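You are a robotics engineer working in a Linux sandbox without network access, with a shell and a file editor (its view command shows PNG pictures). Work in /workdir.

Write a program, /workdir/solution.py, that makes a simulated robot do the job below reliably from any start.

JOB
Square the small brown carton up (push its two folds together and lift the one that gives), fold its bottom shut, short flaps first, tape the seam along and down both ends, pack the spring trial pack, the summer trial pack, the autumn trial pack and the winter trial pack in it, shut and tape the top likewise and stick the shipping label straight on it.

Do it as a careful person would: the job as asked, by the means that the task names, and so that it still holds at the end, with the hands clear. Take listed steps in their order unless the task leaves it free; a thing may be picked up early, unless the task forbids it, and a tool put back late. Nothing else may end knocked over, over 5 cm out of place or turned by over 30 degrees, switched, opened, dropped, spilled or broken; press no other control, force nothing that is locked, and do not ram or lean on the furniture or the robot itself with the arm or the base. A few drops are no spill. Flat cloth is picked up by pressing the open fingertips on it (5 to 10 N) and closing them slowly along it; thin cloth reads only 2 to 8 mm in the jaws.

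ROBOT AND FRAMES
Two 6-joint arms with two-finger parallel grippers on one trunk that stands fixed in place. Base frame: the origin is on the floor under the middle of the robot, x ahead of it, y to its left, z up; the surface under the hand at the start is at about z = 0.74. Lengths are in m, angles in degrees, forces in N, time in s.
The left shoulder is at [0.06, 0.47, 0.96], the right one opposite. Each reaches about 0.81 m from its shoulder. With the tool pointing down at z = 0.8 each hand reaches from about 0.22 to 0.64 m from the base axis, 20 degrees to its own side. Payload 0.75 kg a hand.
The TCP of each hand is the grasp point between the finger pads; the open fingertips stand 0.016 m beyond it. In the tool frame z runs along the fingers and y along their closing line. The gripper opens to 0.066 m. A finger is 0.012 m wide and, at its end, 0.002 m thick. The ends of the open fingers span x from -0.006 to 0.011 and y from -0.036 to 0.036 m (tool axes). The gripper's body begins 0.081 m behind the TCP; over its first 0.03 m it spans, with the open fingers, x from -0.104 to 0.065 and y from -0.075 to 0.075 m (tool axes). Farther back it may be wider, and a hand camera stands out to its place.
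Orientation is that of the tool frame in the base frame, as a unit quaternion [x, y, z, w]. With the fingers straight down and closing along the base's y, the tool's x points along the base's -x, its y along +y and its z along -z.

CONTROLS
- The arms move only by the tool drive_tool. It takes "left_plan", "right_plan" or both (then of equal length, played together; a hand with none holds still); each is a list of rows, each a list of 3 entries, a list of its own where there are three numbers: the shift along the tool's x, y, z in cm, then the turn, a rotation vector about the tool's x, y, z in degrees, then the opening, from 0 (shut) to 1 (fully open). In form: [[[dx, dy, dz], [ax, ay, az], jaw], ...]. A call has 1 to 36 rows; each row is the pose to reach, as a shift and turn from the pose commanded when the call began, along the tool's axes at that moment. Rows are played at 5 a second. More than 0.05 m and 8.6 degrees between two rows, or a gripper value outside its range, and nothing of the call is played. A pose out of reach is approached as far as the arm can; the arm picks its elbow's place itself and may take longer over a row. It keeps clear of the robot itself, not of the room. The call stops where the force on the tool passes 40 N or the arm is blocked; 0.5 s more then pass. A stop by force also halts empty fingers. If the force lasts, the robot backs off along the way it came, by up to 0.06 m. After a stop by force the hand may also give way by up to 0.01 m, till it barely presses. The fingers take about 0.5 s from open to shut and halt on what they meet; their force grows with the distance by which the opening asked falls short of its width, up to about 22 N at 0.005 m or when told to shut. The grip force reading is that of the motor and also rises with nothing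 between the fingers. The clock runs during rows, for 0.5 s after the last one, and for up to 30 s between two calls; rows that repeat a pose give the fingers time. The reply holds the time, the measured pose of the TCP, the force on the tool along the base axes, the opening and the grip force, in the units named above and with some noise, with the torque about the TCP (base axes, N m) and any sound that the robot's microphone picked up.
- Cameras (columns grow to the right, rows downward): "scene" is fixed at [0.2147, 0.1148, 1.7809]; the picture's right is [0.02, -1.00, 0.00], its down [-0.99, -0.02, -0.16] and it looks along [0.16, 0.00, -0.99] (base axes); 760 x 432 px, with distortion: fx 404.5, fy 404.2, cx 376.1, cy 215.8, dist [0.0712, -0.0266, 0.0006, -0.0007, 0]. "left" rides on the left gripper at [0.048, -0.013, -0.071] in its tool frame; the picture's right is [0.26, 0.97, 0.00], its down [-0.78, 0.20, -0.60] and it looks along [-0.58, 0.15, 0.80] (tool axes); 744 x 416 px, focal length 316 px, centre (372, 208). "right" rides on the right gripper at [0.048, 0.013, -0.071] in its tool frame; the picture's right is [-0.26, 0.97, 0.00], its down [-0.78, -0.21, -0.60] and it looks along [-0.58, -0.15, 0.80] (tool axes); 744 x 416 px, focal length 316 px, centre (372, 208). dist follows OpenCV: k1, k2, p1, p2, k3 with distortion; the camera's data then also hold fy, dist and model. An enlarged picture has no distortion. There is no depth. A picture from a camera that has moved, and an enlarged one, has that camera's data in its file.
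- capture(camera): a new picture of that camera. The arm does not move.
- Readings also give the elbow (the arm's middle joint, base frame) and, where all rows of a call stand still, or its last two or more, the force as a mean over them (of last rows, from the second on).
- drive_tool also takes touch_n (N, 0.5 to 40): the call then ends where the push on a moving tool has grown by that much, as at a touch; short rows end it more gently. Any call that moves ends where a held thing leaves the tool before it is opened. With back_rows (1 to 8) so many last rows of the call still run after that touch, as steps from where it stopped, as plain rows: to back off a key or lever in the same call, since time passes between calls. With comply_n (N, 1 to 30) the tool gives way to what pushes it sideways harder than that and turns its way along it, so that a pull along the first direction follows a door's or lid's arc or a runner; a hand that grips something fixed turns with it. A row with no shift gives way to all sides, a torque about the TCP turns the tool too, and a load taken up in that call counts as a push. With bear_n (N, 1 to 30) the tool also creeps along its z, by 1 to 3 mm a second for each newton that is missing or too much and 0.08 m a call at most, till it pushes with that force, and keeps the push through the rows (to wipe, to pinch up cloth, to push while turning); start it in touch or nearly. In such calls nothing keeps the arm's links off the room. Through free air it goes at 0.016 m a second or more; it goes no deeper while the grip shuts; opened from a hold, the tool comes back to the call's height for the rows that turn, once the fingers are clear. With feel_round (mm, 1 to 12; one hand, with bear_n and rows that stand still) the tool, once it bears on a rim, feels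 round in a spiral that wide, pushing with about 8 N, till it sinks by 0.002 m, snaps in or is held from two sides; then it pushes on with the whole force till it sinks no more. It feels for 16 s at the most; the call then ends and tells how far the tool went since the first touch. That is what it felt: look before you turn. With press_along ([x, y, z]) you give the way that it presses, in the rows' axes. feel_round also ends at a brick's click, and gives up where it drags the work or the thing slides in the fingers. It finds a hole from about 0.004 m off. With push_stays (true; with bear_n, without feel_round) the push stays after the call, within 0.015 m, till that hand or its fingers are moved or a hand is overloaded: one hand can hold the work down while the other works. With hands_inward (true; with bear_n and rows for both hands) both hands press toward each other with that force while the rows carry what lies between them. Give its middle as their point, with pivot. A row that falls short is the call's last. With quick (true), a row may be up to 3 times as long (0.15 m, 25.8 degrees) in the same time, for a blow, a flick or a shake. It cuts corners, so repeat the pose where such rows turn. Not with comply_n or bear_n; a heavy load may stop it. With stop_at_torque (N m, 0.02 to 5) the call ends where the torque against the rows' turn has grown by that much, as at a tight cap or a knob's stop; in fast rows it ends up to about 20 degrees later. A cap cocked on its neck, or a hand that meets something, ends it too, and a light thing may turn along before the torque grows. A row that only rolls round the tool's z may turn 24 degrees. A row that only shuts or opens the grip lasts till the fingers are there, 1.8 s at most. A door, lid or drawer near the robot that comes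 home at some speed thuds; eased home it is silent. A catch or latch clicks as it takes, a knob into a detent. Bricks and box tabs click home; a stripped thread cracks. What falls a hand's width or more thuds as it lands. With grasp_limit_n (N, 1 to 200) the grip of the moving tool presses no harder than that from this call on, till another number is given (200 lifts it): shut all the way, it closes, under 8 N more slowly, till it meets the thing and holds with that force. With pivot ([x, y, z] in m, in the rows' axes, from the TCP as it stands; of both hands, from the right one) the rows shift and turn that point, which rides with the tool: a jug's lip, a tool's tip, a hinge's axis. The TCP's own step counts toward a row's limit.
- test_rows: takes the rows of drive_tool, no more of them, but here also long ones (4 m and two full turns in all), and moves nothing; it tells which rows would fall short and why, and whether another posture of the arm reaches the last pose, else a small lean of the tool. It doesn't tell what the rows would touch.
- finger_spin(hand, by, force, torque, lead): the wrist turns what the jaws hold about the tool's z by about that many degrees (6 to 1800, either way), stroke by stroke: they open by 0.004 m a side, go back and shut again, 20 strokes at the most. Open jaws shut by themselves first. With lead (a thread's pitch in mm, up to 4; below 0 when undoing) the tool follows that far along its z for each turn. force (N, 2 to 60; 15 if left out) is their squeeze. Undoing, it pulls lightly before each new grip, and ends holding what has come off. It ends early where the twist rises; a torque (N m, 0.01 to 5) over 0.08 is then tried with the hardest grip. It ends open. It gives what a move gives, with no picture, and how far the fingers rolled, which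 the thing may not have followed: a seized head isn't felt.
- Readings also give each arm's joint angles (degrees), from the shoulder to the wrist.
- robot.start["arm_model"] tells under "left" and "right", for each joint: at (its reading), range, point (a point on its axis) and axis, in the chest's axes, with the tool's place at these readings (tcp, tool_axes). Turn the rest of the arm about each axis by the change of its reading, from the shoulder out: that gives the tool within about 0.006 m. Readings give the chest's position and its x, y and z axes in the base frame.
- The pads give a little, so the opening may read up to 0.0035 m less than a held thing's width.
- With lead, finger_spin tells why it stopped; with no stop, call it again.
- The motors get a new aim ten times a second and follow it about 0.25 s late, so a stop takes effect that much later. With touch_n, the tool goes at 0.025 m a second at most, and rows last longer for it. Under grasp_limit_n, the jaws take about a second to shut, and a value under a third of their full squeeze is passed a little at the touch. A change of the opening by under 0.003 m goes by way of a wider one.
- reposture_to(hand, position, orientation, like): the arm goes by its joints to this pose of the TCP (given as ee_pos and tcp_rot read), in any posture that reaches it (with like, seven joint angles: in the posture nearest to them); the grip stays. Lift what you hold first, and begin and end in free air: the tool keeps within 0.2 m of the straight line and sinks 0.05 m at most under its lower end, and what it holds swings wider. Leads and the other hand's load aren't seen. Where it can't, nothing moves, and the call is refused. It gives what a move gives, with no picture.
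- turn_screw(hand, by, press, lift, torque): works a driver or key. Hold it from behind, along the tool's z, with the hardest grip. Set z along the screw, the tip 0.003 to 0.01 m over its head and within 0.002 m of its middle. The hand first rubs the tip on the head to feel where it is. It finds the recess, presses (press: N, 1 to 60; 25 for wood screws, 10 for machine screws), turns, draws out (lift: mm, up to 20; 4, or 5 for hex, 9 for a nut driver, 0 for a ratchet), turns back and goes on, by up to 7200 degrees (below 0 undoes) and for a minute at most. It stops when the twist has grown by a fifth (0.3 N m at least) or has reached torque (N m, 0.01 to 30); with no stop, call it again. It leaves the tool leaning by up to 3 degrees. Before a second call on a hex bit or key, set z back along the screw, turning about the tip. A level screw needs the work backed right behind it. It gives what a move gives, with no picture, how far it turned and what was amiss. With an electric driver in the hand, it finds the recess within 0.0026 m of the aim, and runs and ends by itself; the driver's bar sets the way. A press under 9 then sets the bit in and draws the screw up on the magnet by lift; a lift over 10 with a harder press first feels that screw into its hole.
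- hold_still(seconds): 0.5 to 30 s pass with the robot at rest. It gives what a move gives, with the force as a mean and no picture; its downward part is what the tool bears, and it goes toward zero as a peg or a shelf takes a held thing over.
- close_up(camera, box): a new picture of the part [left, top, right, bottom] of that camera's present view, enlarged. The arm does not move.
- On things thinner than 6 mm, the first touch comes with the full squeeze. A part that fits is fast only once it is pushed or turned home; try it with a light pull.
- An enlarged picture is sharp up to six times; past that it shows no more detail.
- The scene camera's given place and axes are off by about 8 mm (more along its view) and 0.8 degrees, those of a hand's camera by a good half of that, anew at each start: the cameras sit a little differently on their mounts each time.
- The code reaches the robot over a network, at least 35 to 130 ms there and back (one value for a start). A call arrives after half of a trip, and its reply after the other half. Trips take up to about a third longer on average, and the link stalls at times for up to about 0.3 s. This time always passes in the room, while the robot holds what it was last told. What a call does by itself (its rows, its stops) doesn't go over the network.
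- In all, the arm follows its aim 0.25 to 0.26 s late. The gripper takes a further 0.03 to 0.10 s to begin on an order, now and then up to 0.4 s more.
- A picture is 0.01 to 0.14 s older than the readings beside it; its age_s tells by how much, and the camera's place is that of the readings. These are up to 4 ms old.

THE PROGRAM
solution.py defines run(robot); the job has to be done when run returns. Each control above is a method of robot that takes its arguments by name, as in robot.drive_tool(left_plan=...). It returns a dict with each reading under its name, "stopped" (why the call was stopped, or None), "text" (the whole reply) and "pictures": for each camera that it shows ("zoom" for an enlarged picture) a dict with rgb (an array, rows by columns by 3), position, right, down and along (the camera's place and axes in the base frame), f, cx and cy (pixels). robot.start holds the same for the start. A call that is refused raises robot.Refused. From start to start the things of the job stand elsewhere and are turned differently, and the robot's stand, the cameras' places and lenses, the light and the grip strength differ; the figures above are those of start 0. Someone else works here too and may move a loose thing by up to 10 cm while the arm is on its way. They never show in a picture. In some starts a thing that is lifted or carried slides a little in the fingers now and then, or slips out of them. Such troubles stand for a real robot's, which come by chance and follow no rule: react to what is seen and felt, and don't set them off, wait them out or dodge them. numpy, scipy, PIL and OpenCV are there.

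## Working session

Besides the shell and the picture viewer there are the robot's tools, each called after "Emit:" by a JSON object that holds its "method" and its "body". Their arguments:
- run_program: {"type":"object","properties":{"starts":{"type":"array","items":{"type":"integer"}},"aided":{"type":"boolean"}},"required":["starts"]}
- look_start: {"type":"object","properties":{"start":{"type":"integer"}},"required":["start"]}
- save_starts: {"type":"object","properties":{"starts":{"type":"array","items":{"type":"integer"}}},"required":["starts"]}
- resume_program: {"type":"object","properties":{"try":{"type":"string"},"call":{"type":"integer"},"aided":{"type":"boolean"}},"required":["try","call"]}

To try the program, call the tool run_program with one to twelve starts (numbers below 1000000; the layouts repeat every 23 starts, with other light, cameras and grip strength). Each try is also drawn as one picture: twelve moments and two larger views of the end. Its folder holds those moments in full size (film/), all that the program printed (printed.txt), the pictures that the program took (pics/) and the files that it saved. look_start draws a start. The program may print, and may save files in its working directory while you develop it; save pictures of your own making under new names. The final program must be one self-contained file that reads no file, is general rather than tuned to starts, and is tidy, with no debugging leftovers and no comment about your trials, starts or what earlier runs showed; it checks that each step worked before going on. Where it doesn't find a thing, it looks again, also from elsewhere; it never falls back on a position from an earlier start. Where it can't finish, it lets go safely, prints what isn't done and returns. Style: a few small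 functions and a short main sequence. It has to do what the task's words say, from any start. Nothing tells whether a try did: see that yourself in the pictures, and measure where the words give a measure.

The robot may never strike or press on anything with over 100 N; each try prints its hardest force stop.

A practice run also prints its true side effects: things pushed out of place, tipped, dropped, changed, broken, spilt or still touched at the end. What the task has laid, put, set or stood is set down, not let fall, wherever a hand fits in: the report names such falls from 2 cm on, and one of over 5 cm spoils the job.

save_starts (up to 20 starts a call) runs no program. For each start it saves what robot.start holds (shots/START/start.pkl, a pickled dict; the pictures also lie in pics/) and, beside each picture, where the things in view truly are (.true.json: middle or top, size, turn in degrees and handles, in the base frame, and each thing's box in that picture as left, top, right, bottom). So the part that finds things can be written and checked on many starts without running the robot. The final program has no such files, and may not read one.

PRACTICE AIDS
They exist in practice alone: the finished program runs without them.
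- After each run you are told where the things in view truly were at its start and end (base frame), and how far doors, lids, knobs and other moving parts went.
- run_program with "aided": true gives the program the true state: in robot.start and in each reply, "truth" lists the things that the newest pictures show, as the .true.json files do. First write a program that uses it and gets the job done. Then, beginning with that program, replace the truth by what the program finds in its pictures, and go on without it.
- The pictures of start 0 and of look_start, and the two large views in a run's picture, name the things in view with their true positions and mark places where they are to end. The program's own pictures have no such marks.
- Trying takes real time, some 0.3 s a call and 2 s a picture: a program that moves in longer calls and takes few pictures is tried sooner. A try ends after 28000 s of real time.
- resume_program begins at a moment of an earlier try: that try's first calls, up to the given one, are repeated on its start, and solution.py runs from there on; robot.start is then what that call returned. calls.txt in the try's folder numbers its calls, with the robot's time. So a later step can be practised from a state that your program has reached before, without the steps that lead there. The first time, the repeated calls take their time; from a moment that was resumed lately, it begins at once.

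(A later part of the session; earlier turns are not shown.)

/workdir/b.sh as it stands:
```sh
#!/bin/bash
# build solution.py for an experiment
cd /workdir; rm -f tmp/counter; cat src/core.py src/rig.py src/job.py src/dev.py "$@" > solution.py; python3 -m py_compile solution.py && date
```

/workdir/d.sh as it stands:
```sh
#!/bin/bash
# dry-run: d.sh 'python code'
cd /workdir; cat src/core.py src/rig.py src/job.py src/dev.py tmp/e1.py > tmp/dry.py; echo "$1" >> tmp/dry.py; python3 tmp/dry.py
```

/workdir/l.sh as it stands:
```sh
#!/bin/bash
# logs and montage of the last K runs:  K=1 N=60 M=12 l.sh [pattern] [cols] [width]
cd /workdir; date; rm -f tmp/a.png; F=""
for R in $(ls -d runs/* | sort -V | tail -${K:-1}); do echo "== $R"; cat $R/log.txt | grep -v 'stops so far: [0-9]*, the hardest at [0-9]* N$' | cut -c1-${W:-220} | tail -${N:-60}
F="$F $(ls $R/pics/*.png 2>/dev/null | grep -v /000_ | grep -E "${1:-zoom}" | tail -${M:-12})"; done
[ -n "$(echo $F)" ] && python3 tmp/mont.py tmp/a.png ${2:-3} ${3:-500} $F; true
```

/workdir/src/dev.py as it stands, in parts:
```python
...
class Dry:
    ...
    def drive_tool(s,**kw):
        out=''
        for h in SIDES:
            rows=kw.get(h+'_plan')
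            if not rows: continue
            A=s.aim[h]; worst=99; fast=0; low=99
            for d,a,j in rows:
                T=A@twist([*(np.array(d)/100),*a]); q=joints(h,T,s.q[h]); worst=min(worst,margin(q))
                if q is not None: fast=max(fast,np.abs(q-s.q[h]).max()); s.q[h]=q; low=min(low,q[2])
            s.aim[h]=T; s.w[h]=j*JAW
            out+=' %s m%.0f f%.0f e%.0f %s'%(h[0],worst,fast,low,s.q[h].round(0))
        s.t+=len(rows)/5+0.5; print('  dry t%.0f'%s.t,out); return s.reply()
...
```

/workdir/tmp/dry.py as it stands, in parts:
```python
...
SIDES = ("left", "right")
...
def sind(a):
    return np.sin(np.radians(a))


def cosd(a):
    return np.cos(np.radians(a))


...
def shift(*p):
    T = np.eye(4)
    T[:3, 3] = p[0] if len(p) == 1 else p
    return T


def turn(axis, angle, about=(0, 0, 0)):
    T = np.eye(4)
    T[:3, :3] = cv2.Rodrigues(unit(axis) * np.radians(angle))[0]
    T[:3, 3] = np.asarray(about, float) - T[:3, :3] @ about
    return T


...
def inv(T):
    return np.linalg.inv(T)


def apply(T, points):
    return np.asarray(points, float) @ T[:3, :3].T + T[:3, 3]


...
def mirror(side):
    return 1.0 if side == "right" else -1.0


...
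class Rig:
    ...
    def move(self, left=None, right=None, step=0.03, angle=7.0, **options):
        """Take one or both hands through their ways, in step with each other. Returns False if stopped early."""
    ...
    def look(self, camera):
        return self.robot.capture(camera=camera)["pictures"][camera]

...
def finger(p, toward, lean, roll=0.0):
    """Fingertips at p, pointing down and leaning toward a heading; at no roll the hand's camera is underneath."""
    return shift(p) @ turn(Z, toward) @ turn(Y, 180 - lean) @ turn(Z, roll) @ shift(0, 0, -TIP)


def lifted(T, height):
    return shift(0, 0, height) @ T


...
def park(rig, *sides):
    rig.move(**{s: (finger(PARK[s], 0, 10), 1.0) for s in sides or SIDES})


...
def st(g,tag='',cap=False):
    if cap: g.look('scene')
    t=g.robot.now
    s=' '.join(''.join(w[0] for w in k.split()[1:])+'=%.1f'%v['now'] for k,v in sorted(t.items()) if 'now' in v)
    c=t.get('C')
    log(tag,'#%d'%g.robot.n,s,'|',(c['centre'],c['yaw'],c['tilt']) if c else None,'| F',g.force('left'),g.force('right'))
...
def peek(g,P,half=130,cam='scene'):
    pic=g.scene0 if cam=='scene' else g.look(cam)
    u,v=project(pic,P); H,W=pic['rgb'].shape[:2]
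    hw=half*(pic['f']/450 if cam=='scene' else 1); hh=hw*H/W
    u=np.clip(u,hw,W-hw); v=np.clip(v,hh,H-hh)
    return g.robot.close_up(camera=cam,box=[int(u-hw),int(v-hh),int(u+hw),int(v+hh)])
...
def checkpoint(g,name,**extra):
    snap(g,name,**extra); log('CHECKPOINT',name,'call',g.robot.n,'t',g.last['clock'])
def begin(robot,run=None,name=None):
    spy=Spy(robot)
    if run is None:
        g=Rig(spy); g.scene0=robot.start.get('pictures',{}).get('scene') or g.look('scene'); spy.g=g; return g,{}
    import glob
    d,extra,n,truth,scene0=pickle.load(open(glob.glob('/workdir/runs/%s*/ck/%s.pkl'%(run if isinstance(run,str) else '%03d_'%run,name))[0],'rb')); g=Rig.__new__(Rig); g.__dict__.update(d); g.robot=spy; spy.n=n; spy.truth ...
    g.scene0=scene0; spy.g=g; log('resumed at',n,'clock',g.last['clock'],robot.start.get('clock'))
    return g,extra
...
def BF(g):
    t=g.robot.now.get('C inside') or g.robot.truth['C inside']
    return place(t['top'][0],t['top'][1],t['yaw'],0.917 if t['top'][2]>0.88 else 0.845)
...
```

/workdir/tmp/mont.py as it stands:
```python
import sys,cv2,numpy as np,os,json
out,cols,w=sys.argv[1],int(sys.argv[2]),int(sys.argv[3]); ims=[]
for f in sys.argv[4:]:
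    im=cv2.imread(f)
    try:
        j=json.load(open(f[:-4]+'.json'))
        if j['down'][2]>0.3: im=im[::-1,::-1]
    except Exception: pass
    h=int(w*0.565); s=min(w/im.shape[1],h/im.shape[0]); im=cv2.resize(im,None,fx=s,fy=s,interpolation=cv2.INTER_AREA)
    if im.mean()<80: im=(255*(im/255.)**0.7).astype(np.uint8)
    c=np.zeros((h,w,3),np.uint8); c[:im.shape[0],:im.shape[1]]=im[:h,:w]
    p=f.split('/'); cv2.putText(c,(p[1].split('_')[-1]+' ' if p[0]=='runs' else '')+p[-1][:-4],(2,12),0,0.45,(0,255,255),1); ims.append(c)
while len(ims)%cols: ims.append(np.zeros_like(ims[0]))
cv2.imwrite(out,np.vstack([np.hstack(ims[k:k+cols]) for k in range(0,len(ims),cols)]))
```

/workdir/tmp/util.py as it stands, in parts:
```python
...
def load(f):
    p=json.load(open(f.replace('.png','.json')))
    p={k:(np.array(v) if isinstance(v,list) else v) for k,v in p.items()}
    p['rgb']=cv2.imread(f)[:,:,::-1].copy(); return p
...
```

```bash
cd /workdir; for r in 027 028 029; do echo == $r; cut -c1-200 runs/${r}_start11/log.txt | tail -24; done; sed -n '/^def run/,$p' runs/029_start11/solution.py
```

```text
== 027
at 135 #84 bbf=0.0 bw=92.9 fbf=0.5 ftf=-0.3 lbf=-1.0 lw=87.1 rbf=1.5 rtf=-0.0 rw=87.1 | ([0.445, -0.022, 0.866], -154.0, 90) | F [-2.6  1.4  0.4] [ 2.9  3.3 -0.8]
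 l #84 t130 p [0.442  0.0096 0.9415] e [0. 0. 0.] [-0. -0. -0.] F [-2.6  1.4  0.4] M [-0.03, -0.11, 0.06] w 0.0 q [ 41.  63.  14.  30. 100. -81.]
 r #84 t130 p [ 0.3429 -0.123   0.9533] e [0. 0. 0.] [-0.  0. -0.] F [ 2.9  3.3 -0.8] M [0.07, -0.11, 0.0] w 0.0 q [ 50.   3. 112.   2.  34.  -3.]
  LIMIT left -99.0 [0.4429 0.0032 0.9142] [ 41.  63.  14.  30. 100. -81.]
  LIMIT left -99.0 [ 0.4389 -0.0019  0.9299] [ 41.  63.  14.  30. 100. -81.]
  LIMIT left -99.0 [0.4423 0.0024 0.9488] [ 41.  63.  14.  30. 100. -81.]
  LIMIT left -99.0 [0.4503 0.0127 0.9661] [ 41.  63.  14.  30. 100. -81.]
  LIMIT left -99.0 [0.4618 0.0275 0.9778] [ 41.  63.  14.  30. 100. -81.]
  LIMIT left -99.0 [0.4746 0.0438 0.9819] [ 41.  63.  14.  30. 100. -81.]
  LIMIT left -99.0 [0.4869 0.0595 0.9819] [ 41.  63.  14.  30. 100. -81.]
  #85 drive_tool:  | left hand out of reach, approached as far as the arm can: row 7 (row 7: the arm is stretched; short by 0.01 m and 0.0 degrees)
rest #86 bbf=0.0 bw=91.2 fbf=3.4 ftf=-0.4 lbf=-1.0 lw=88.8 rbf=1.5 rtf=-0.0 rw=88.8 | ([0.445, -0.022, 0.866], -154.0, 90) | F [-1.6  1.7 10. ] [ 0.9  0.9 -3.8]
  LIMIT left -99.0 [0.4468 0.0038 1.0446] [ 41.  63.  13.  30.  99. -82.]
  #87 drive_tool:  | left hand out of reach, approached as far as the arm can: row 1 (row 1: the arm is stretched; short by 0.021 m and 0.0 degrees)
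parked #89 bbf=-0.0 bw=100.6 fbf=-0.6 rbf=1.3 rtf=-0.0 rw=79.4 | ([0.464, -0.039, 0.866], -125.0, 90) | F [ 3.5 -1.4  1.1] [ 0.2  0.4 -2.2]
CHECKPOINT shorts call 89 t 138.1
    C {'centre': [0.464, -0.039, 0.866], 'yaw': -125.0, 'tilt': 90, 'foot_top_z': [0.816, 0.917]}
    C back bottom flap {'centre': [0.572, -0.148, 0.955], 'axis': [-0.57, -0.82, 0.0], 'pivot': [0.572, -0.148, 0.917], 'now': -0.0}
    C back wall {'centre': [0.572, -0.148, 0.866], 'axis': [0.0, 0.0, 1.0], 'pivot': [0.507, -0.237, 0.866], 'now': 100.6}
    C front bottom flap {'centre': [0.463, -0.039, 0.955], 'axis': [0.57, 0.82, 0.0], 'pivot': [0.464, -0.039, 0.917], 'now': -0.6}
    C inside {'top': [0.527, -0.083, 0.911], 'yaw': -125.0}
    C right bottom flap {'centre': [0.454, -0.184, 0.951], 'axis': [-0.7, 0.71, 0.0], 'pivot': [0.453, -0.185, 0.913], 'now': 1.3}
    C right top flap {'centre': [0.453, -0.185, 0.782], 'axis': [0.7, -0.71, 0.0], 'pivot': [0.453, -0.185, 0.82], 'now': -0.0}
    C right wall {'centre': [0.453, -0.185, 0.866], 'axis': [0.0, 0.0, 1.0], 'pivot': [0.402, -0.13, 0.866], 'now': 79.4}
== 028
resumed at 52 clock 89.6 89.9
near #55 bbf=0.0 btf=0.0 bw=101.7 fbf=0.9 lbf=0.0 ltf=0.3 lw=78.3 rbf=-0.0 rtf=-0.0 rw=78.3 | ([0.41, -0.069, 0.742], -91.0, 0) | F [0.  3.7 1.3] [-0.2 -1.2  1.3]
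gripped #58 bbf=0.0 btf=0.0 bw=88.3 fbf=2.2 lbf=-0.5 ltf=0.3 lw=91.7 rbf=-7.5 rtf=-0.0 rw=91.7 | ([0.423, -0.088, 0.744], -93.0, 2) | F [-0.3  7.8  4.3] [-0.1 -5.8  3.9]
turned #60 bbf=0.0 bw=83.8 fbf=1.2 lbf=-2.6 ltf=0.3 lw=96.2 rbf=-9.7 rtf=-0.0 rw=96.2 | ([0.26, -0.014, 0.897], -93.0, 89) | F [-5.2  8.5 -1.5] [-4.7 -7.3 -2.1]
down #62 bbf=0.0 bw=83.1 fbf=1.2 lbf=-2.4 ltf=0.3 lw=96.9 rbf=-9.2 rtf=-0.0 rw=96.9 | ([0.262, -0.014, 0.875], -94.0, 89) | F [1.5 4.5 2.9] [ 1.  -3.5  1.6]
tumbled #66 bbf=0.0 fbf=1.2 lbf=-1.5 ltf=0.3 lw=88.6 rbf=-0.1 rtf=-0.0 rw=88.6 | ([0.27, -0.012, 0.866], -88.0, 90) | F [ 3.3 -1.3  1.7] [2.7 0.8 2.2]
CHECKPOINT up call 66 t 112.8
ready #68 bbf=0.0 bw=91.4 fbf=1.2 lbf=-1.5 ltf=0.3 lw=88.6 rbf=-0.1 rtf=-0.0 rw=88.6 | ([0.27, -0.012, 0.866], -88.0, 90) | F [-0.5 -0.2  1.9] [ 0.6 -0.5  1.6]
at 45 #70 bbf=0.0 bw=93.4 fbf=0.3 lbf=42.6 ltf=0.3 lw=86.6 rbf=40.2 rtf=-0.0 rw=86.6 | ([0.273, -0.006, 0.866], -88.0, 90) | F [-2.3  7.7  1.5] [-1.8 -5.9  3.1]
rest #72 bbf=0.0 bw=93.6 fbf=0.3 lbf=18.5 ltf=0.3 lw=86.4 rbf=17.1 rtf=-0.0 rw=86.4 | ([0.27, -0.006, 0.866], -88.0, 90) | F [ 3.8 -4.3  0.5] [ 4.6  2.  -1. ]
at 90 #74 bbf=-1.5 bw=92.6 fbf=-1.5 lbf=84.7 ltf=0.3 lw=87.4 rbf=88.2 rtf=-0.0 rw=87.4 | ([0.274, -0.007, 0.866], -88.0, 90) | F [-3.2  4.6  3.4] [-2.2 -3.6  2.9]
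rest #76 bbf=-1.5 bw=92.6 fbf=-1.5 lbf=41.8 ltf=0.3 lw=87.4 rbf=43.7 rtf=-0.0 rw=87.4 | ([0.273, -0.007, 0.866], -88.0, 90) | F [ 3.6 -3.5 -0.5] [ 2.9  3.  -0.8]
at 112 #78 bbf=-1.5 bw=92.6 fbf=-2.7 lbf=98.8 ltf=0.3 lw=87.4 rbf=104.3 rtf=-0.0 rw=87.4 | ([0.274, -0.006, 0.866], -88.0, 90) | F [-2.2  0.8  2.8] [-2.5  0.5  2.7]
rest #80 bbf=-1.5 bw=92.6 fbf=-1.5 lbf=50.3 ltf=0.3 lw=87.4 rbf=53.0 rtf=-0.0 rw=87.4 | ([0.274, -0.006, 0.866], -88.0, 90) | F [ 3.2 -3.5 -1.1] [ 3.6  3.1 -0.5]
at 130 #82 bbf=-1.5 bw=92.7 fbf=-3.4 lbf=110.2 ltf=0.3 lw=87.3 rbf=116.5 rtf=-0.0 rw=87.3 | ([0.274, -0.006, 0.866], -88.0, 90) | F [-0.9 -1.6  2.8] [-1.3  2.6  3.3]
rest #84 bbf=-1.5 bw=92.6 fbf=-1.5 lbf=56.9 ltf=0.3 lw=87.4 rbf=60.6 rtf=-0.0 rw=87.4 | ([0.274, -0.006, 0.866], -88.0, 90) | F [ 3.7 -3.6 -1.2] [ 3.2  3.7 -1.2]
parked #87 bbf=-1.5 fbf=-1.5 lbf=56.9 ltf=0.3 lw=87.4 rbf=60.6 rtf=-0.0 rw=87.4 | ([0.274, -0.006, 0.866], -88.0, 90) | F [ 2.1 -1.8  1.6] [3.4 0.1 0.3]
CHECKPOINT shorts call 87 t 146.6
== 029
resumed at 87 clock 146.6 146.8
ready #90 bbf=-0.4 btf=1.0 bw=92.6 fbf=-1.5 ftf=1.7 lbf=56.8 lw=87.4 rbf=61.2 rw=87.4 | ([0.272, -0.005, 0.866], -90.0, 90) | F [ 0.7 -0.8  1.8] [7.6 5.7 0. ]
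15 #92 bbf=5.1 btf=0.9 bw=90.3 fbf=4.5 ftf=1.2 lbf=56.8 lw=89.7 rbf=61.2 rw=89.7 | ([0.267, -0.009, 0.866], -94.0, 90) | F [-7.7  5.   1.6] [11.6  4.   0.8]
30 #94 bbf=4.7 btf=0.9 bw=89.9 fbf=5.1 ftf=1.0 lbf=56.8 lw=90.1 rbf=61.2 rw=90.1 | ([0.269, -0.016, 0.866], -96.0, 90) | F [-12.5   8.6   6.2] [16.6  1.4  2.2]
45 #96 bbf=4.7 btf=0.8 bw=89.9 fbf=5.2 ftf=-0.0 lbf=56.9 lw=90.1 rbf=61.2 rw=90.1 | ([0.273, -0.019, 0.866], -99.0, 90) | F [-17.8  12.1  11.8] [19.4 -2.   6.6]
60 #98 bbf=4.8 btf=0.0 bw=89.9 fbf=5.2 ftf=-1.1 lbf=57.0 lw=90.0 rbf=61.2 rw=90.0 | ([0.273, -0.019, 0.866], -103.0, 90) | F [-22.   11.3  18.1] [23.4 -2.1 11.2]
75 #100 bbf=4.9 btf=-0.3 bw=90.0 fbf=5.2 ftf=-1.3 lbf=57.2 lw=90.0 rbf=61.2 rw=90.0 | ([0.273, -0.018, 0.866], -106.0, 90) | F [-21.7   6.5  21.4] [25.6  0.  16.8]
  #101 drive_tool: stopped in row 4 (left hand): the arm was blocked (hand on something outside); the command | 
90 #102 bbf=4.1 btf=-1.4 bw=90.1 fbf=4.3 ftf=0.6 lbf=56.8 lw=89.9 rbf=61.2 rw=89.9 | ([0.273, -0.018, 0.866], -107.0, 90) | F [-2.5  2.8 -0.6] [-2.3 -2.8 -0.4]
100 #104 bbf=4.8 btf=-0.1 bw=90.1 fbf=4.7 ftf=1.0 lbf=56.8 lw=89.9 rbf=61.1 rw=89.9 | ([0.273, -0.018, 0.866], -108.0, 90) | F [-1.4 -0.6  4.1] [ 4.6 -0.8  8.8]
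CHECKPOINT held call 104 t 162.2
rest #106 bbf=1.5 btf=-0.0 bw=90.4 fbf=1.4 ftf=0.9 lbf=56.7 lw=89.6 rbf=61.0 rw=89.6 | ([0.275, -0.018, 0.866], -108.0, 90) | F [ 0.8  0.8 -3.1] [-4.5 -2.7 -2.1]
parked #108 bbf=1.5 bw=90.4 fbf=1.4 lbf=56.7 lw=89.6 rbf=61.0 rtf=-0.0 rw=89.6 | ([0.275, -0.018, 0.866], -108.0, 90) | F [ 3.6 -1.   1.3] [2.1 1.1 1.1]
CHECKPOINT longs call 108 t 170.6
def run(robot):
    g,_=begin(robot,'028','shorts')
    def see(tag):
        peek(g,[0.35,0,0.92],100); st(g,tag)
    g.look('scene')
    longs(g,BF(g),see); park(g); see('parked'); checkpoint(g,'longs')
```

```bash
cd /workdir; python3 - <<'E'
import json,glob
f=sorted(glob.glob('shots/11/pics/*scene*.true.json'))[0]
d=json.load(open(f))
for t in d['things']: print({k:v for k,v in t.items() if k!='box'})
E
python3 tmp/mont.py tmp/a.png 3 500 $(ls runs/029_start11/pics/*zoom.png | tail -6)
```

```text
{'name': 'small brown carton', 'centre': [0.387, -0.12, 0.742], 'size': [0.22, 0.101, 0.004], 'yaw': -88.0, 'tilt': 0, 'foot_top_z': [0.74, 0.743]}
{'name': 'spring trial pack', 'centre': [0.31, 0.357, 0.76], 'size': [0.052, 0.09, 0.04], 'yaw': -109.0, 'tilt': 0, 'foot_top_z': [0.74, 0.78]}
{'name': 'small brown carton inside', 'top': [0.343, -0.122, 0.818], 'size': [0.208, 0.138], 'yaw': -88.0}
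{'name': 'summer trial pack', 'centre': [0.29, 0.193, 0.76], 'size': [0.052, 0.09, 0.04], 'yaw': 73.0, 'tilt': 0, 'foot_top_z': [0.74, 0.78]}
{'name': 'autumn trial pack', 'centre': [0.442, 0.344, 0.76], 'size': [0.052, 0.09, 0.04], 'yaw': 149.0, 'tilt': 0, 'foot_top_z': [0.74, 0.78]}
{'name': 'winter trial pack', 'centre': [0.438, 0.142, 0.76], 'size': [0.052, 0.09, 0.04], 'yaw': 128.0, 'tilt': 0, 'foot_top_z': [0.74, 0.78]}
{'name': 'shipping label', 'centre': [0.575, 0.172, 0.815], 'size': [0.076, 0.114, 0.0], 'yaw': -97.0, 'tilt': 0, 'foot_top_z': [0.814, 0.816]}
{'name': 'small brown carton left wall', 'centre': [0.386, -0.085, 0.748], 'moves': 'turns', 'axis': [-1.0, -0.03, 0.0], 'pivot': [0.388, -0.16, 0.749], 'now': 2.0, 'shut_open': [90.0, 0.0]}
{'name': 'small brown carton left bottom flap', 'centre': [0.301, -0.088, 0.748], 'handles': [[0.272, -0.112, 0.749]], 'moves': 'turns', 'axis': [0.03, -1.0, 0.03], 'pivot': [0.339, -0.087, 0.748], 'now': 0.0, 'shut_open': [90.0, 0.0]}
{'name': 'small brown carton front bottom flap', 'centre': [0.298, -0.123, 0.742], 'handles': [[0.268, -0.088, 0.742]], 'moves': 'turns', 'axis': [-0.03, 1.0, 0.0], 'pivot': [0.337, -0.122, 0.742], 'now': 0.0, 'shut_open': [90.0, 0.0]}
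{'name': 'small brown carton left top flap', 'centre': [0.471, -0.083, 0.748], 'handles': [[0.501, -0.082, 0.748]], 'moves': 'turns', 'axis': [-0.03, 1.0, -0.03], 'pivot': [0.433, -0.084, 0.748], 'now': 0.0, 'shut_open': [90.0, 0.0]}
{'name': 'small brown carton front top flap', 'centre': [0.476, -0.118, 0.742], 'handles': [[0.506, -0.117, 0.742]], 'moves': 'turns', 'axis': [0.03, -1.0, 0.0], 'pivot': [0.438, -0.119, 0.742], 'now': 0.0, 'shut_open': [90.0, 0.0]}
{'name': 'small brown carton back wall', 'centre': [0.392, -0.27, 0.751], 'moves': 'turns', 'axis': [-1.0, -0.03, 0.0], 'pivot': [0.395, -0.38, 0.749], 'now': 178.0, 'shut_open': [90.0, 0.0]}
{'name': 'small brown carton back bottom flap', 'centre': [0.303, -0.273, 0.751], 'handles': [[0.274, -0.309, 0.751]], 'moves': 'turns', 'axis': [0.03, -1.0, 0.0], 'pivot': [0.341, -0.272, 0.751], 'now': 0.0, 'shut_open': [90.0, 0.0]}
{'name': 'small brown carton back top flap', 'centre': [0.48, -0.267, 0.751], 'handles': [[0.51, -0.267, 0.751]], 'moves': 'turns', 'axis': [-0.03, 1.0, 0.0], 'pivot': [0.442, -0.269, 0.751], 'now': 0.0, 'shut_open': [90.0, 0.0]}
{'name': 'label feeder', 'centre': [0.601, 0.168, 0.777], 'size': [0.12, 0.118, 0.075], 'yaw': -97.0, 'tilt': 0, 'foot_top_z': [0.74, 0.815]}
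```

```bash
cd /workdir; cat > tmp/e1.py <<'E'
def short_arc(a,r=0.055):
    """u (from the middle) and height of a fingertip on the outside of a short flap folded by a"""
    return 0.1118-r*sind(a)+0.005*cosd(a), -0.004+r*cosd(a)+0.002*sind(a)
def long_frame(B,far,a):
    """frame on the hinge of a long flap folded by a: z along the flap"""
    return B@shift(0,far*0.0768,0)@turn(X,far*a)
def flaps(g,B,see):
    def S(s,u,z,lean=12,v=0.0,tilt=0): return B@shift(0,v,z)@turn(X,tilt)@finger([mirror(s)*u,0,0],90+90*mirror(s),lean,90*mirror(s))
    g.move(**{s:[(S(s,0.14,0.13),0.0),S(s,0.135,0.05)] for s in SIDES}); see('ready')
    g.move(**{s:[S(s,*short_arc(a)) for a in (0,25,50,75,90,102)] for s in SIDES},step=0.008); see('short')
    g.move(S('left',0.055,-0.014,0,-0.005,5),S('right',0.07,-0.010,55),step=0.008,angle=5); see('leaned')
    g.move([(S('left',0.055*(1-k),-0.015,0,-0.008,10),min(1,1.15*k)) for k in np.linspace(0,1,8)[1:]]+[None],None,step=0.008); see('wedge')
    def G(a,u=0.085,r=0.05): return long_frame(B,1,a)@finger([u,0,r],180,78)
    g.move(None,[S('right',0.15,0.04,55),(G(0,0.15),0.7)]); see('alone')
    g.move(None,[G(0),0.0],step=0.012); see('gripped')
    g.move(None,[G(a) for a in (15,30,45)],step=0.008,angle=5); see('45')
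    checkpoint(g,'45',B=B)
    def P(a,r=0.05,off=0.0): return B@finger(apply(inv(B)@long_frame(B,1,a),[-0.04,0.003+off,r]),90,5)
    g.move([0.3,(lifted(g.aim['left'],0.10),0.0)],None,step=0.015); see('out')
    g.move([lifted(P(68),0.06),lifted(P(68),0.006)],[G(57),G(68)],step=0.012,angle=5); see('68')
    g.move(None,[0.4,G(68,0.15)],step=0.012)
    g.move([P(80),P(90),lifted(P(90),-0.016)],None,step=0.008); see('flat')
    checkpoint(g,'far',B=B)
    def N(a,r=0.055,off=0.0): return B@finger(apply(inv(B)@long_frame(B,-1,a),[0.05,-0.004-off,r]),np.interp(a,[0,90],[140,165]),40),0.0
    g.move(None,[lifted(G(30,0.17),0.05),lifted(N(0,off=0.03)[0],0.06),N(0,off=0.025)]); see('pinned')
    g.move(None,[N(a) for a in (0,20,40)],step=0.008); see('40')
    g.move(None,[N(a) for a in (60,80,102)],step=0.008); see('both')
    checkpoint(g,'both',B=B)
    g.move(lifted(g.aim['left'],0.12),lifted(g.aim['right'],0.12),step=0.012); see('rest')
def run(robot):
    g,_=begin(robot,'028','up')
    def see(tag):
        peek(g,[0.35,0,0.92],100); st(g,tag)
    g.look('scene')
    flaps(g,BF(g),see); park(g); see('parked'); checkpoint(g,'longs')
E
./d.sh "checkpoint=lambda *a,**k:0; g=dry(); flaps(g,place(0.347,-0.01,-88,0.917),lambda t:print(t))" && ./b.sh tmp/e1.py
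```

```text
  dry t3  l m43 f5 e78 [47. 11. 91.  8. 69. 46.] r m42 f5 e80 [44. 10. 92. 10. 70. 39.]
ready
  dry t7  l m44 f1 e79 [53. 26. 81.  8. 63. 52.] r m46 f1 e82 [51. 24. 84.  9. 63. 46.]
short
  dry t10  l m39 f2 e71 [58. 31. 71. -5. 75. 62.] r m48 f10 e89 [ 36.  16. 116.  80.  44. -27.]
leanedTraceback (most recent call last):
  File "/workdir/tmp/dry.py", line 597, in <module>
    checkpoint=lambda *a,**k:0; g=dry(); flaps(g,place(0.347,-0.01,-88,0.917),lambda t:print(t))
                                         ~~~~~^^^^^^^^^^^^^^^^^^^^^^^^^^^^^^^^^^^^^^^^^^^^^^^^^^
  File "/workdir/tmp/dry.py", line 573, in flaps
    g.move([(S('left',0.055*(1-k),-0.015,0,-0.008,10),min(1,1.15*k)) for k in np.linspace(0,1,8)[1:]]+[None],None,step=0.008); see('wedge')
    ~~~~~~^^^^^^^^^^^^^^^^^^^^^^^^^^^^^^^^^^^^^^^^^^^^^^^^^^^^^^^^^^^^^^^^^^^^^^^^^^^^^^^^^^^^^^^^^^^^^^^^^^^^^^^^^^^^^^^^^^^
  File "/workdir/tmp/dry.py", line 213, in move
    return all(self.play({s: r[k:k + size] for s, r in rows.items()}, options) for k in range(0, total, size))
  File "/workdir/tmp/dry.py", line 213, in <genexpr>
    return all(self.play({s: r[k:k + size] for s, r in rows.items()}, options) for k in range(0, total, size))
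               ~~~~~~~~~^^^^^^^^^^^^^^^^^^^^^^^^^^^^^^^^^^^^^^^^^^^^^^^^^^^^^^
  File "/workdir/tmp/dry.py", line 223, in play
    self.last = self.robot.drive_tool(**plans, **options)
                ~~~~~~~~~~~~~~~~~~~~~^^^^^^^^^^^^^^^^^^^^
  File "/workdir/tmp/dry.py", line 558, in drive_tool
    s.t+=len(rows)/5+0.5; print('  dry t%.0f'%s.t,out); return s.reply()
         ~~~^^^^^^
TypeError: object of type 'NoneType' has no len()
```

```bash
cd /workdir; sed -i 's/            if not rows: continue/            if not rows: continue\n            n=len(rows)/; s/s.t+=len(rows)\/5+0.5/s.t+=n\/5+0.5/' src/dev.py
./d.sh "checkpoint=lambda *a,**k:0; g=dry(); flaps(g,place(0.347,-0.01,-88,0.917),lambda t:print(t))" | tail -32 && ./b.sh tmp/e1.py
```

```text
  dry t3  l m43 f5 e78 [47. 11. 91.  8. 69. 46.] r m42 f5 e80 [44. 10. 92. 10. 70. 39.]
ready
  dry t7  l m44 f1 e79 [53. 26. 81.  8. 63. 52.] r m46 f1 e82 [51. 24. 84.  9. 63. 46.]
short
  dry t10  l m39 f2 e71 [58. 31. 71. -5. 75. 62.] r m48 f10 e89 [ 36.  16. 116.  80.  44. -27.]
leaned
  dry t12  l m29 f3 e56 [63. 41. 56. -9. 79. 67.]
wedge
  dry t16  r m44 f9 e99 [  15.   22.  110.   90.   72. -131.]
alone
  dry t18  r m44 f2 e99 [  24.   25.  105.   95.   66. -129.]
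gripped
  dry t24  r m6 f5 e99 [ 27.  21. 118. 108.  62. -82.]
  dry t29  r m49 f5 e99 [ 28.  21. 119. 111.  62.  44.]
  dry t35  r m5 f5 e99 [ 28.  21. 121. 113.  62. 170.]
45
  dry t37  l m26 f6 e32 [ 63.  43.  32.  -9. 100.  63.]
out
  dry t40  l m26 f3 e34 [56. 38. 52. -4. 87. 58.] r m9 f3 e99 [ 30.  24. 125. 123.  67. 137.]
68
  dry t42  r m38 f2 e99 [ 19.  21. 131. 113.  73. 137.]
  dry t44  l m32 f1 e54 [56. 38. 60. -4. 80. 59.]
flat
  dry t50  r m44 f6 e99 [ 15.  13. 125. 101.  70. -53.]
  dry t57  r m15 f35 e99 [ 72.  -4. 118. -26.  30.  39.]
pinned
  dry t59  r m60 f8 e99 [ 57.   2. 114.   9.  24. -12.]
40
  dry t62  r m59 f7 e99 [ 49.  11. 114.  44.  26. -63.]
both
  dry t64  l m20 f6 e30 [ 56.  42.  30.  -4. 106.  57.] r m61 f3 e99 [ 49.   2. 101.  25.  44. -41.]
rest
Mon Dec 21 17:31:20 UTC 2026
```

```bash
cd /workdir; sed -i 's/finger(\[u,0,r\],180,78)/finger([u,0,r],180,78,180)/; s/(lifted(g.aim\[.left.\],0.10),0.0)\]/(S("left",0.01,0.085,12,-0.008,10),0.0)]/; s/\[-0.04,0.003+off,r\]),90,5)/[-0.04,0.003+off,r]),0,15,-90)/' tmp/e1.py
./d.sh "checkpoint=lambda *a,**k:0; g=dry(); flaps(g,place(0.347,-0.01,-88,0.917),lambda t:print(t))" | tail -24 && ./b.sh tmp/e1.py
```

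```text
leaned
  dry t12  l m29 f3 e56 [63. 41. 56. -9. 79. 67.]
wedge
  dry t16  r m48 f6 e99 [ 15.  22. 110.  90.  72.  49.]
alone
  dry t18  r m45 f2 e99 [ 24.  25. 105.  95.  66.  51.]
gripped
  dry t21  r m46 f5 e99 [ 28.  21. 121. 113.  62. -10.]
45
  dry t23  l m29 f2 e56 [61. 27. 61. -3. 77. 62.]
out
  dry t26  l m41 f3 e59 [51. 29. 68. 10. 71. 50.] r m46 f3 e99 [ 30.  24. 125. 123.  67. -43.]
68
  dry t27  r m46 f2 e99 [ 19.  21. 131. 113.  73. -43.]
  dry t30  l m40 f1 e69 [51. 30. 74. 10. 64. 49.]
flat
  dry t36  r m48 f14 e99 [ 72.  -4. 118. -26.  30.  39.]
pinned
  dry t38  r m60 f8 e99 [ 57.   2. 114.   9.  24. -12.]
40
  dry t41  r m59 f7 e99 [ 49.  11. 114.  44.  26. -63.]
both
  dry t43  l m40 f3 e54 [51. 28. 54.  9. 85. 53.] r m61 f3 e99 [ 49.   2. 101.  25.  44. -41.]
rest
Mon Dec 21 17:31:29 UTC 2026
```

Emit:
{"method": "resume_program", "body": {"try": "028_start11", "call": 66, "aided": true}}

```text
start 11: the program ran to its end; ended at 163 s after 32 calls; force stops 0; side effects: none; picture: runs/030_start11/film.png
truly, at the start (base frame, m): small brown carton middle [0.387, -0.12, 0.742], turned -88.0 degrees; spring trial pack middle [0.31, 0.357, 0.76], turned -109.0 degrees; small brown carton inside top [0.343, -0.122, 0.818], turned -88.0 degrees; summer trial pack middle [0.29, 0.193, 0.76], turned 73.0 degrees; autumn trial pack middle [0.442, 0.344, 0.76], turned 149.0 degrees; winter trial pack middle [0.438, 0.142, 0.76], turned 128.0 degrees; shipping label middle [0.575, 0.172, 0.815], turned -97.0 degrees; small brown carton left wall middle [0.386, -0.085, 0.748], turned to 2.0 degrees (shut 90.0, open 0.0); small brown carton left bottom flap middle [0.301, -0.088, 0.748], turned to 0.0 degrees (shut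 90.0, open 0.0); small brown carton front bottom flap middle [0.298, -0.123, 0.742], turned to 0.0 degrees (shut 90.0, open 0.0); small brown carton left top flap middle [0.471, -0.083, 0.748], turned to 0.0 degrees (shut 90.0, open 0.0); small brown carton front top flap middle [0.476, -0.118, 0.742], turned to 0.0 degrees (shut 90.0, open 0.0); small brown carton back wall middle [0.392, -0.27, 0.751], turned to 178.0 degrees (shut 90.0, open 0.0); small brown carton back bottom flap middle [0.303, -0.273, 0.751], turned to 0.0 degrees (shut 90.0, open 0.0); small brown carton back top flap middle [0.48, -0.267, 0.751], turned to 0.0 degrees (shut 90.0, open 0.0); label feeder middle [0.601, 0.168, 0.777], turned -97.0 degrees
truly, at the end (base frame, m): small brown carton middle [0.22, -0.033, 0.866], turned -81.0 degrees; spring trial pack middle [0.31, 0.357, 0.76], turned -109.0 degrees; small brown carton inside top [0.296, -0.021, 0.911], turned -81.0 degrees; summer trial pack middle [0.571, 0.409, 0.76], turned 91.0 degrees; autumn trial pack middle [0.442, 0.344, 0.76], turned 149.0 degrees; winter trial pack middle [0.495, 0.117, 0.76], turned 107.0 degrees; shipping label middle [0.575, 0.172, 0.815], turned -97.0 degrees; small brown carton right wall middle [0.314, -0.133, 0.866], turned to 88.7 degrees (shut 90.0, open 0.0); small brown carton right bottom flap middle [0.309, -0.095, 0.916], turned to 85.4 degrees (shut 90.0, open 0.0); red tape gun middle [0.418, -0.505, 0.769], turned 16.0 degrees; small brown carton left wall middle [0.279, 0.088, 0.866], turned to 88.7 degrees (shut 90.0, open 0.0); small brown carton left bottom flap middle [0.284, 0.051, 0.92], turned to 79.1 degrees (shut 90.0, open 0.0); small brown carton right top flap middle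 [0.314, -0.133, 0.782], turned to -0.0 degrees (shut 90.0, open 0.0); small brown carton front bottom flap middle [0.221, -0.033, 0.955], turned to 1.4 degrees (shut 90.0, open 0.0); small brown carton back bottom flap middle [0.359, -0.014, 0.953], turned to 21.1 degrees (shut 90.0, open 0.0); small brown carton left top flap middle [0.279, 0.088, 0.782], turned to 0.3 degrees (shut 90.0, open 0.0)
truly, parts that move: small brown carton left wall turns from 90 (shut) to 0 (open) degrees: 2 at the start, 2 to 96.9 on the way, 88.7 at the end; small brown carton left bottom flap turns from 90 (shut) to 0 (open) degrees: 0 at the start, -2.5 to 99 on the way, 79.1 at the end; small brown carton front bottom flap turns from 90 (shut) to 0 (open) degrees: 0 at the start, -2.4 to 6.9 on the way, 1.4 at the end; small brown carton left top flap turns from 90 (shut) to 0 (open) degrees: 0 at the start, 0 to 0.3 on the way, 0.3 at the end; small brown carton front top flap turns from 90 (shut) to 0 (open) degrees: 0 at the start, 0 to 2.4 on the way, 0.1 at the end; small brown carton back wall turns from 90 (shut) to 0 (open) degrees: 178 at the start, 83.1 to 178 on the way, 91.3 at the end; small brown carton back bottom flap turns from 90 (shut) to 0 (open) degrees: 0 at the start, 0 to 62.8 on the way, 21.1 at the end; small brown carton back top flap turns from 90 (shut) to 0 (open) degrees: 0 at the start, -0.2 to 3 on the way, 1.4 at the end
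```

```bash
cd /workdir; M=15 ./l.sh zoom 4 400
```

```text
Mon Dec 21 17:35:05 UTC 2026
== runs/030_start11
resumed at 66 clock 112.8 113.1
ready #69 bbf=0.0 bw=90.7 fbf=1.2 lbf=-1.5 ltf=0.3 lw=89.3 rbf=0.0 rtf=-0.0 rw=89.3 | ([0.27, -0.013, 0.866], -88.0, 90) | F [ 0.5 -0.7  2.4] [0.1 0.2 1.6]
short #71 bbf=0.0 bw=90.2 fbf=1.2 lbf=92.4 ltf=0.3 lw=89.8 rbf=93.8 rtf=-0.0 rw=89.8 | ([0.275, -0.014, 0.866], -88.0, 90) | F [1.1 1.4 4.4] [ 0.7 -0.6  5.4]
leaned #73 bbf=0.0 bw=92.0 fbf=1.2 lbf=99.0 ltf=0.3 lw=88.0 rbf=94.3 rtf=-0.0 rw=88.0 | ([0.268, -0.014, 0.866], -88.0, 90) | F [-2.4  4.4  1.2] [0.5 1.3 2.5]
wedge #75 bbf=0.0 btf=0.1 bw=92.6 fbf=-2.4 lbf=95.3 lw=87.4 rbf=94.6 rtf=-0.0 rw=87.4 | ([0.264, -0.013, 0.866], -86.0, 90) | F [-2.8  8.5  0. ] [1.2 1.1 1.4]
alone #77 bbf=0.0 btf=0.1 bw=92.6 fbf=-2.3 ftf=2.3 lbf=95.2 lw=87.4 rbf=94.3 rw=87.4 | ([0.261, -0.015, 0.866], -86.0, 90) | F [-2.2  6.6  1.1] [-2.5 -0.7  0.3]
gripped #79 bbf=0.4 btf=0.1 bw=92.6 fbf=-2.3 ftf=2.4 lbf=95.2 lw=87.4 rbf=94.2 rw=87.4 | ([0.26, -0.016, 0.866], -86.0, 90) | F [-2.   3.9  1.4] [-2.8 -1.4  1. ]
45 #81 bbf=41.2 btf=1.6 bw=92.4 fbf=-2.3 ftf=0.1 lbf=95.0 lw=87.6 rbf=94.1 rw=87.6 | ([0.263, -0.016, 0.866], -86.0, 90) | F [0.6 4.8 2.6] [ 1.  -2.8  4.1]
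CHECKPOINT 45 call 81 t 135.8
out #83 bbf=41.4 btf=1.5 bw=91.8 fbf=-1.2 lbf=84.1 lw=88.2 rbf=88.0 rtf=-0.0 rw=88.2 | ([0.262, -0.016, 0.866], -85.0, 90) | F [ 3.5 -7.3  1.3] [1.3 0.9 0.7]
68 #85 bbf=62.8 btf=1.4 bw=92.0 fbf=-1.2 lbf=86.9 lw=88.0 rbf=88.9 rtf=-0.0 rw=88.0 | ([0.267, -0.014, 0.867], -86.0, 88) | F [ 0.9 -1.1  2.4] [-1.  -0.1  2.7]
flat #88 bbf=27.2 btf=-0.2 bw=92.6 fbf=-1.1 lbf=79.2 lw=87.4 rbf=88.2 rtf=-0.0 rw=87.4 | ([0.221, -0.029, 0.868], -83.0, 90) | F [1.3 0.8 9.9] [ 3.4  0.9 -3.1]
CHECKPOINT far call 88 t 145.7
pinned #90 bbf=26.4 btf=0.9 bw=92.6 fbf=0.7 lbf=78.9 ltf=0.3 lw=87.4 rbf=88.1 rw=87.4 | ([0.221, -0.029, 0.866], -83.0, 90) | F [1.2 1.3 9.9] [-1.5 -3.5 12.3]
40 #92 bbf=26.0 btf=0.9 bw=92.5 fbf=0.5 lbf=78.8 ltf=0.3 lw=87.5 rbf=88.1 rw=87.5 | ([0.222, -0.029, 0.866], -83.0, 90) | F [ 0.5  1.7 11. ] [-2.1 -2.9  0.4]
both #94 bbf=22.2 btf=3.0 bw=91.6 fbf=6.9 lbf=79.0 lw=88.4 rbf=86.2 rtf=-0.0 rw=88.4 | ([0.225, -0.029, 0.866], -84.0, 90) | F [2.1 1.3 8.9] [-3.2 -9.6 23.3]
CHECKPOINT both call 94 t 157.3
rest #96 bbf=21.1 btf=1.4 bw=91.3 fbf=1.4 lbf=79.1 lw=88.7 rbf=85.4 rtf=-0.0 rw=88.7 | ([0.22, -0.033, 0.866], -81.0, 90) | F [-0.6  1.7 -3.2] [ 0.   1.6 -3.6]
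parked #98 bbf=21.1 fbf=1.4 lbf=79.1 ltf=0.3 lw=88.7 rbf=85.4 rtf=-0.0 rw=88.7 | ([0.22, -0.033, 0.866], -81.0, 90) | F [ 2.7 -1.2  1.2] [3.1 1.2 1.1]
CHECKPOINT longs call 98 t 163.2
```

View /workdir/tmp/a.png

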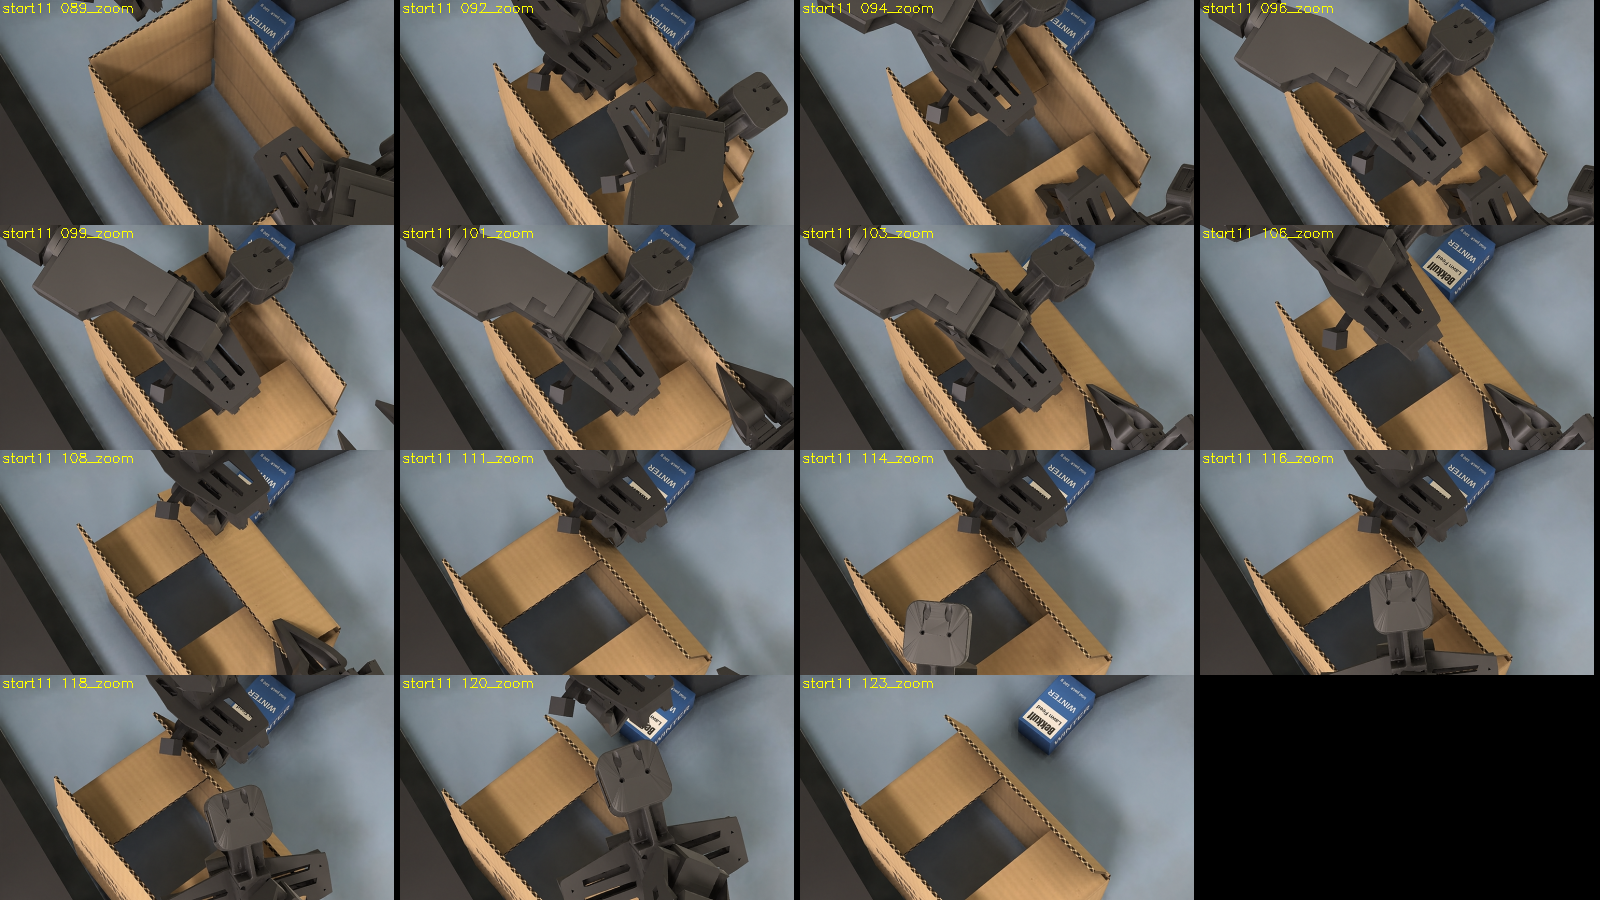

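```bash
cd /workdir; python3 - <<'E'
s=open('tmp/e1.py').read()
a=s.index("    checkpoint(g,'45',B=B)"); b=s.index("def run(robot)")
s=s[:a]+'''    checkpoint(g,'45',B=B)
    longs(g,B,see)
def longs(g,B,see):
    def G(a,u=0.085,r=0.05): return long_frame(B,1,a)@finger([u,0,r],180,78,180)
    def P(s,a,r=0.052,off=0.0): return B@finger(apply(inv(B)@long_frame(B,mirror(s),a),[mirror(s)*0.03,mirror(s)*(0.004+off),r]),90+90*mirror(s),38)
    g.move([0.3,(shift(0,0.01,0.095)@g.aim['left']@turn(X,-8),0.0)],None,step=0.015); see('out')
    g.move([lifted(P('left',0,off=0.02),0.05),P('left',0,off=0.025)],[G(55),G(62)],step=0.015,angle=6); see('ready')
    g.move([P('left',a) for a in (0,20,40,60,75,90)]+[lifted(P('left',90),-0.022)],None,step=0.008); see('near flat')
    g.move(None,[0.45,G(55,0.15)],step=0.012); see('let go')
    g.move(None,[(lifted(P('right',25,off=0.03),0.05)@shift(0,0,-0.03),0.0),P('right',25,off=0.025)]); see('behind')
    g.move(None,[P('right',a) for a in (25,45,60,75,90)]+[lifted(P('right',90),-0.016)],step=0.008); see('both')
    checkpoint(g,'both',B=B)
    g.move(lifted(g.aim['left'],0.11),lifted(g.aim['right'],0.11),step=0.012); see('rest')
def run(robot):
    g,x=begin(robot,'030','45')
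    def see(tag):
        peek(g,[0.35,0,0.92],100); st(g,tag)
    longs(g,x['B'],see); park(g); see('parked'); checkpoint(g,'longs')
'''
open('tmp/e1.py','w').write(s)
E
./d.sh "checkpoint=lambda *a,**k:0; g=dry(); flaps(g,place(0.347,-0.01,-88,0.917),lambda t:print(t))" | tail -16 && ./b.sh tmp/e1.py; grep -l -i "gun" runs/*/log.txt | head -20
```

```text
45
  LIMIT left -99.0 [ 0.3362 -0.0004  1.0128] [ 64.  48.  26. -12. 107.  63.]
  dry t23  l m-99 f8 e26 [ 64.  48.  26. -12. 107.  63.]
out
  dry t28  l m20 f9 e29 [ 61.   6. 107.  28.  36. -45.] r m47 f2 e99 [ 29.  23. 124. 121.  66. -35.]
ready
  dry t32  l m51 f1 e99 [ 51.  19. 103.  42.  34. -67.]
near flat
  dry t34  r m47 f2 e99 [ 18.  19. 129. 109.  70. -25.]
let go
  dry t39  r m44 f6 e65 [ 39.  26.  75.  35.  59. -66.]
behind
  dry t43  r m45 f2 e77 [ 43.  22.  95.  42.  44. -75.]
both
  dry t45  l m52 f2 e91 [ 51.  11.  91.  29.  50. -50.] r m48 f2 e83 [ 43.  16.  83.  33.  58. -61.]
rest
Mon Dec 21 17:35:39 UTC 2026
runs/019_start8/log.txt
```

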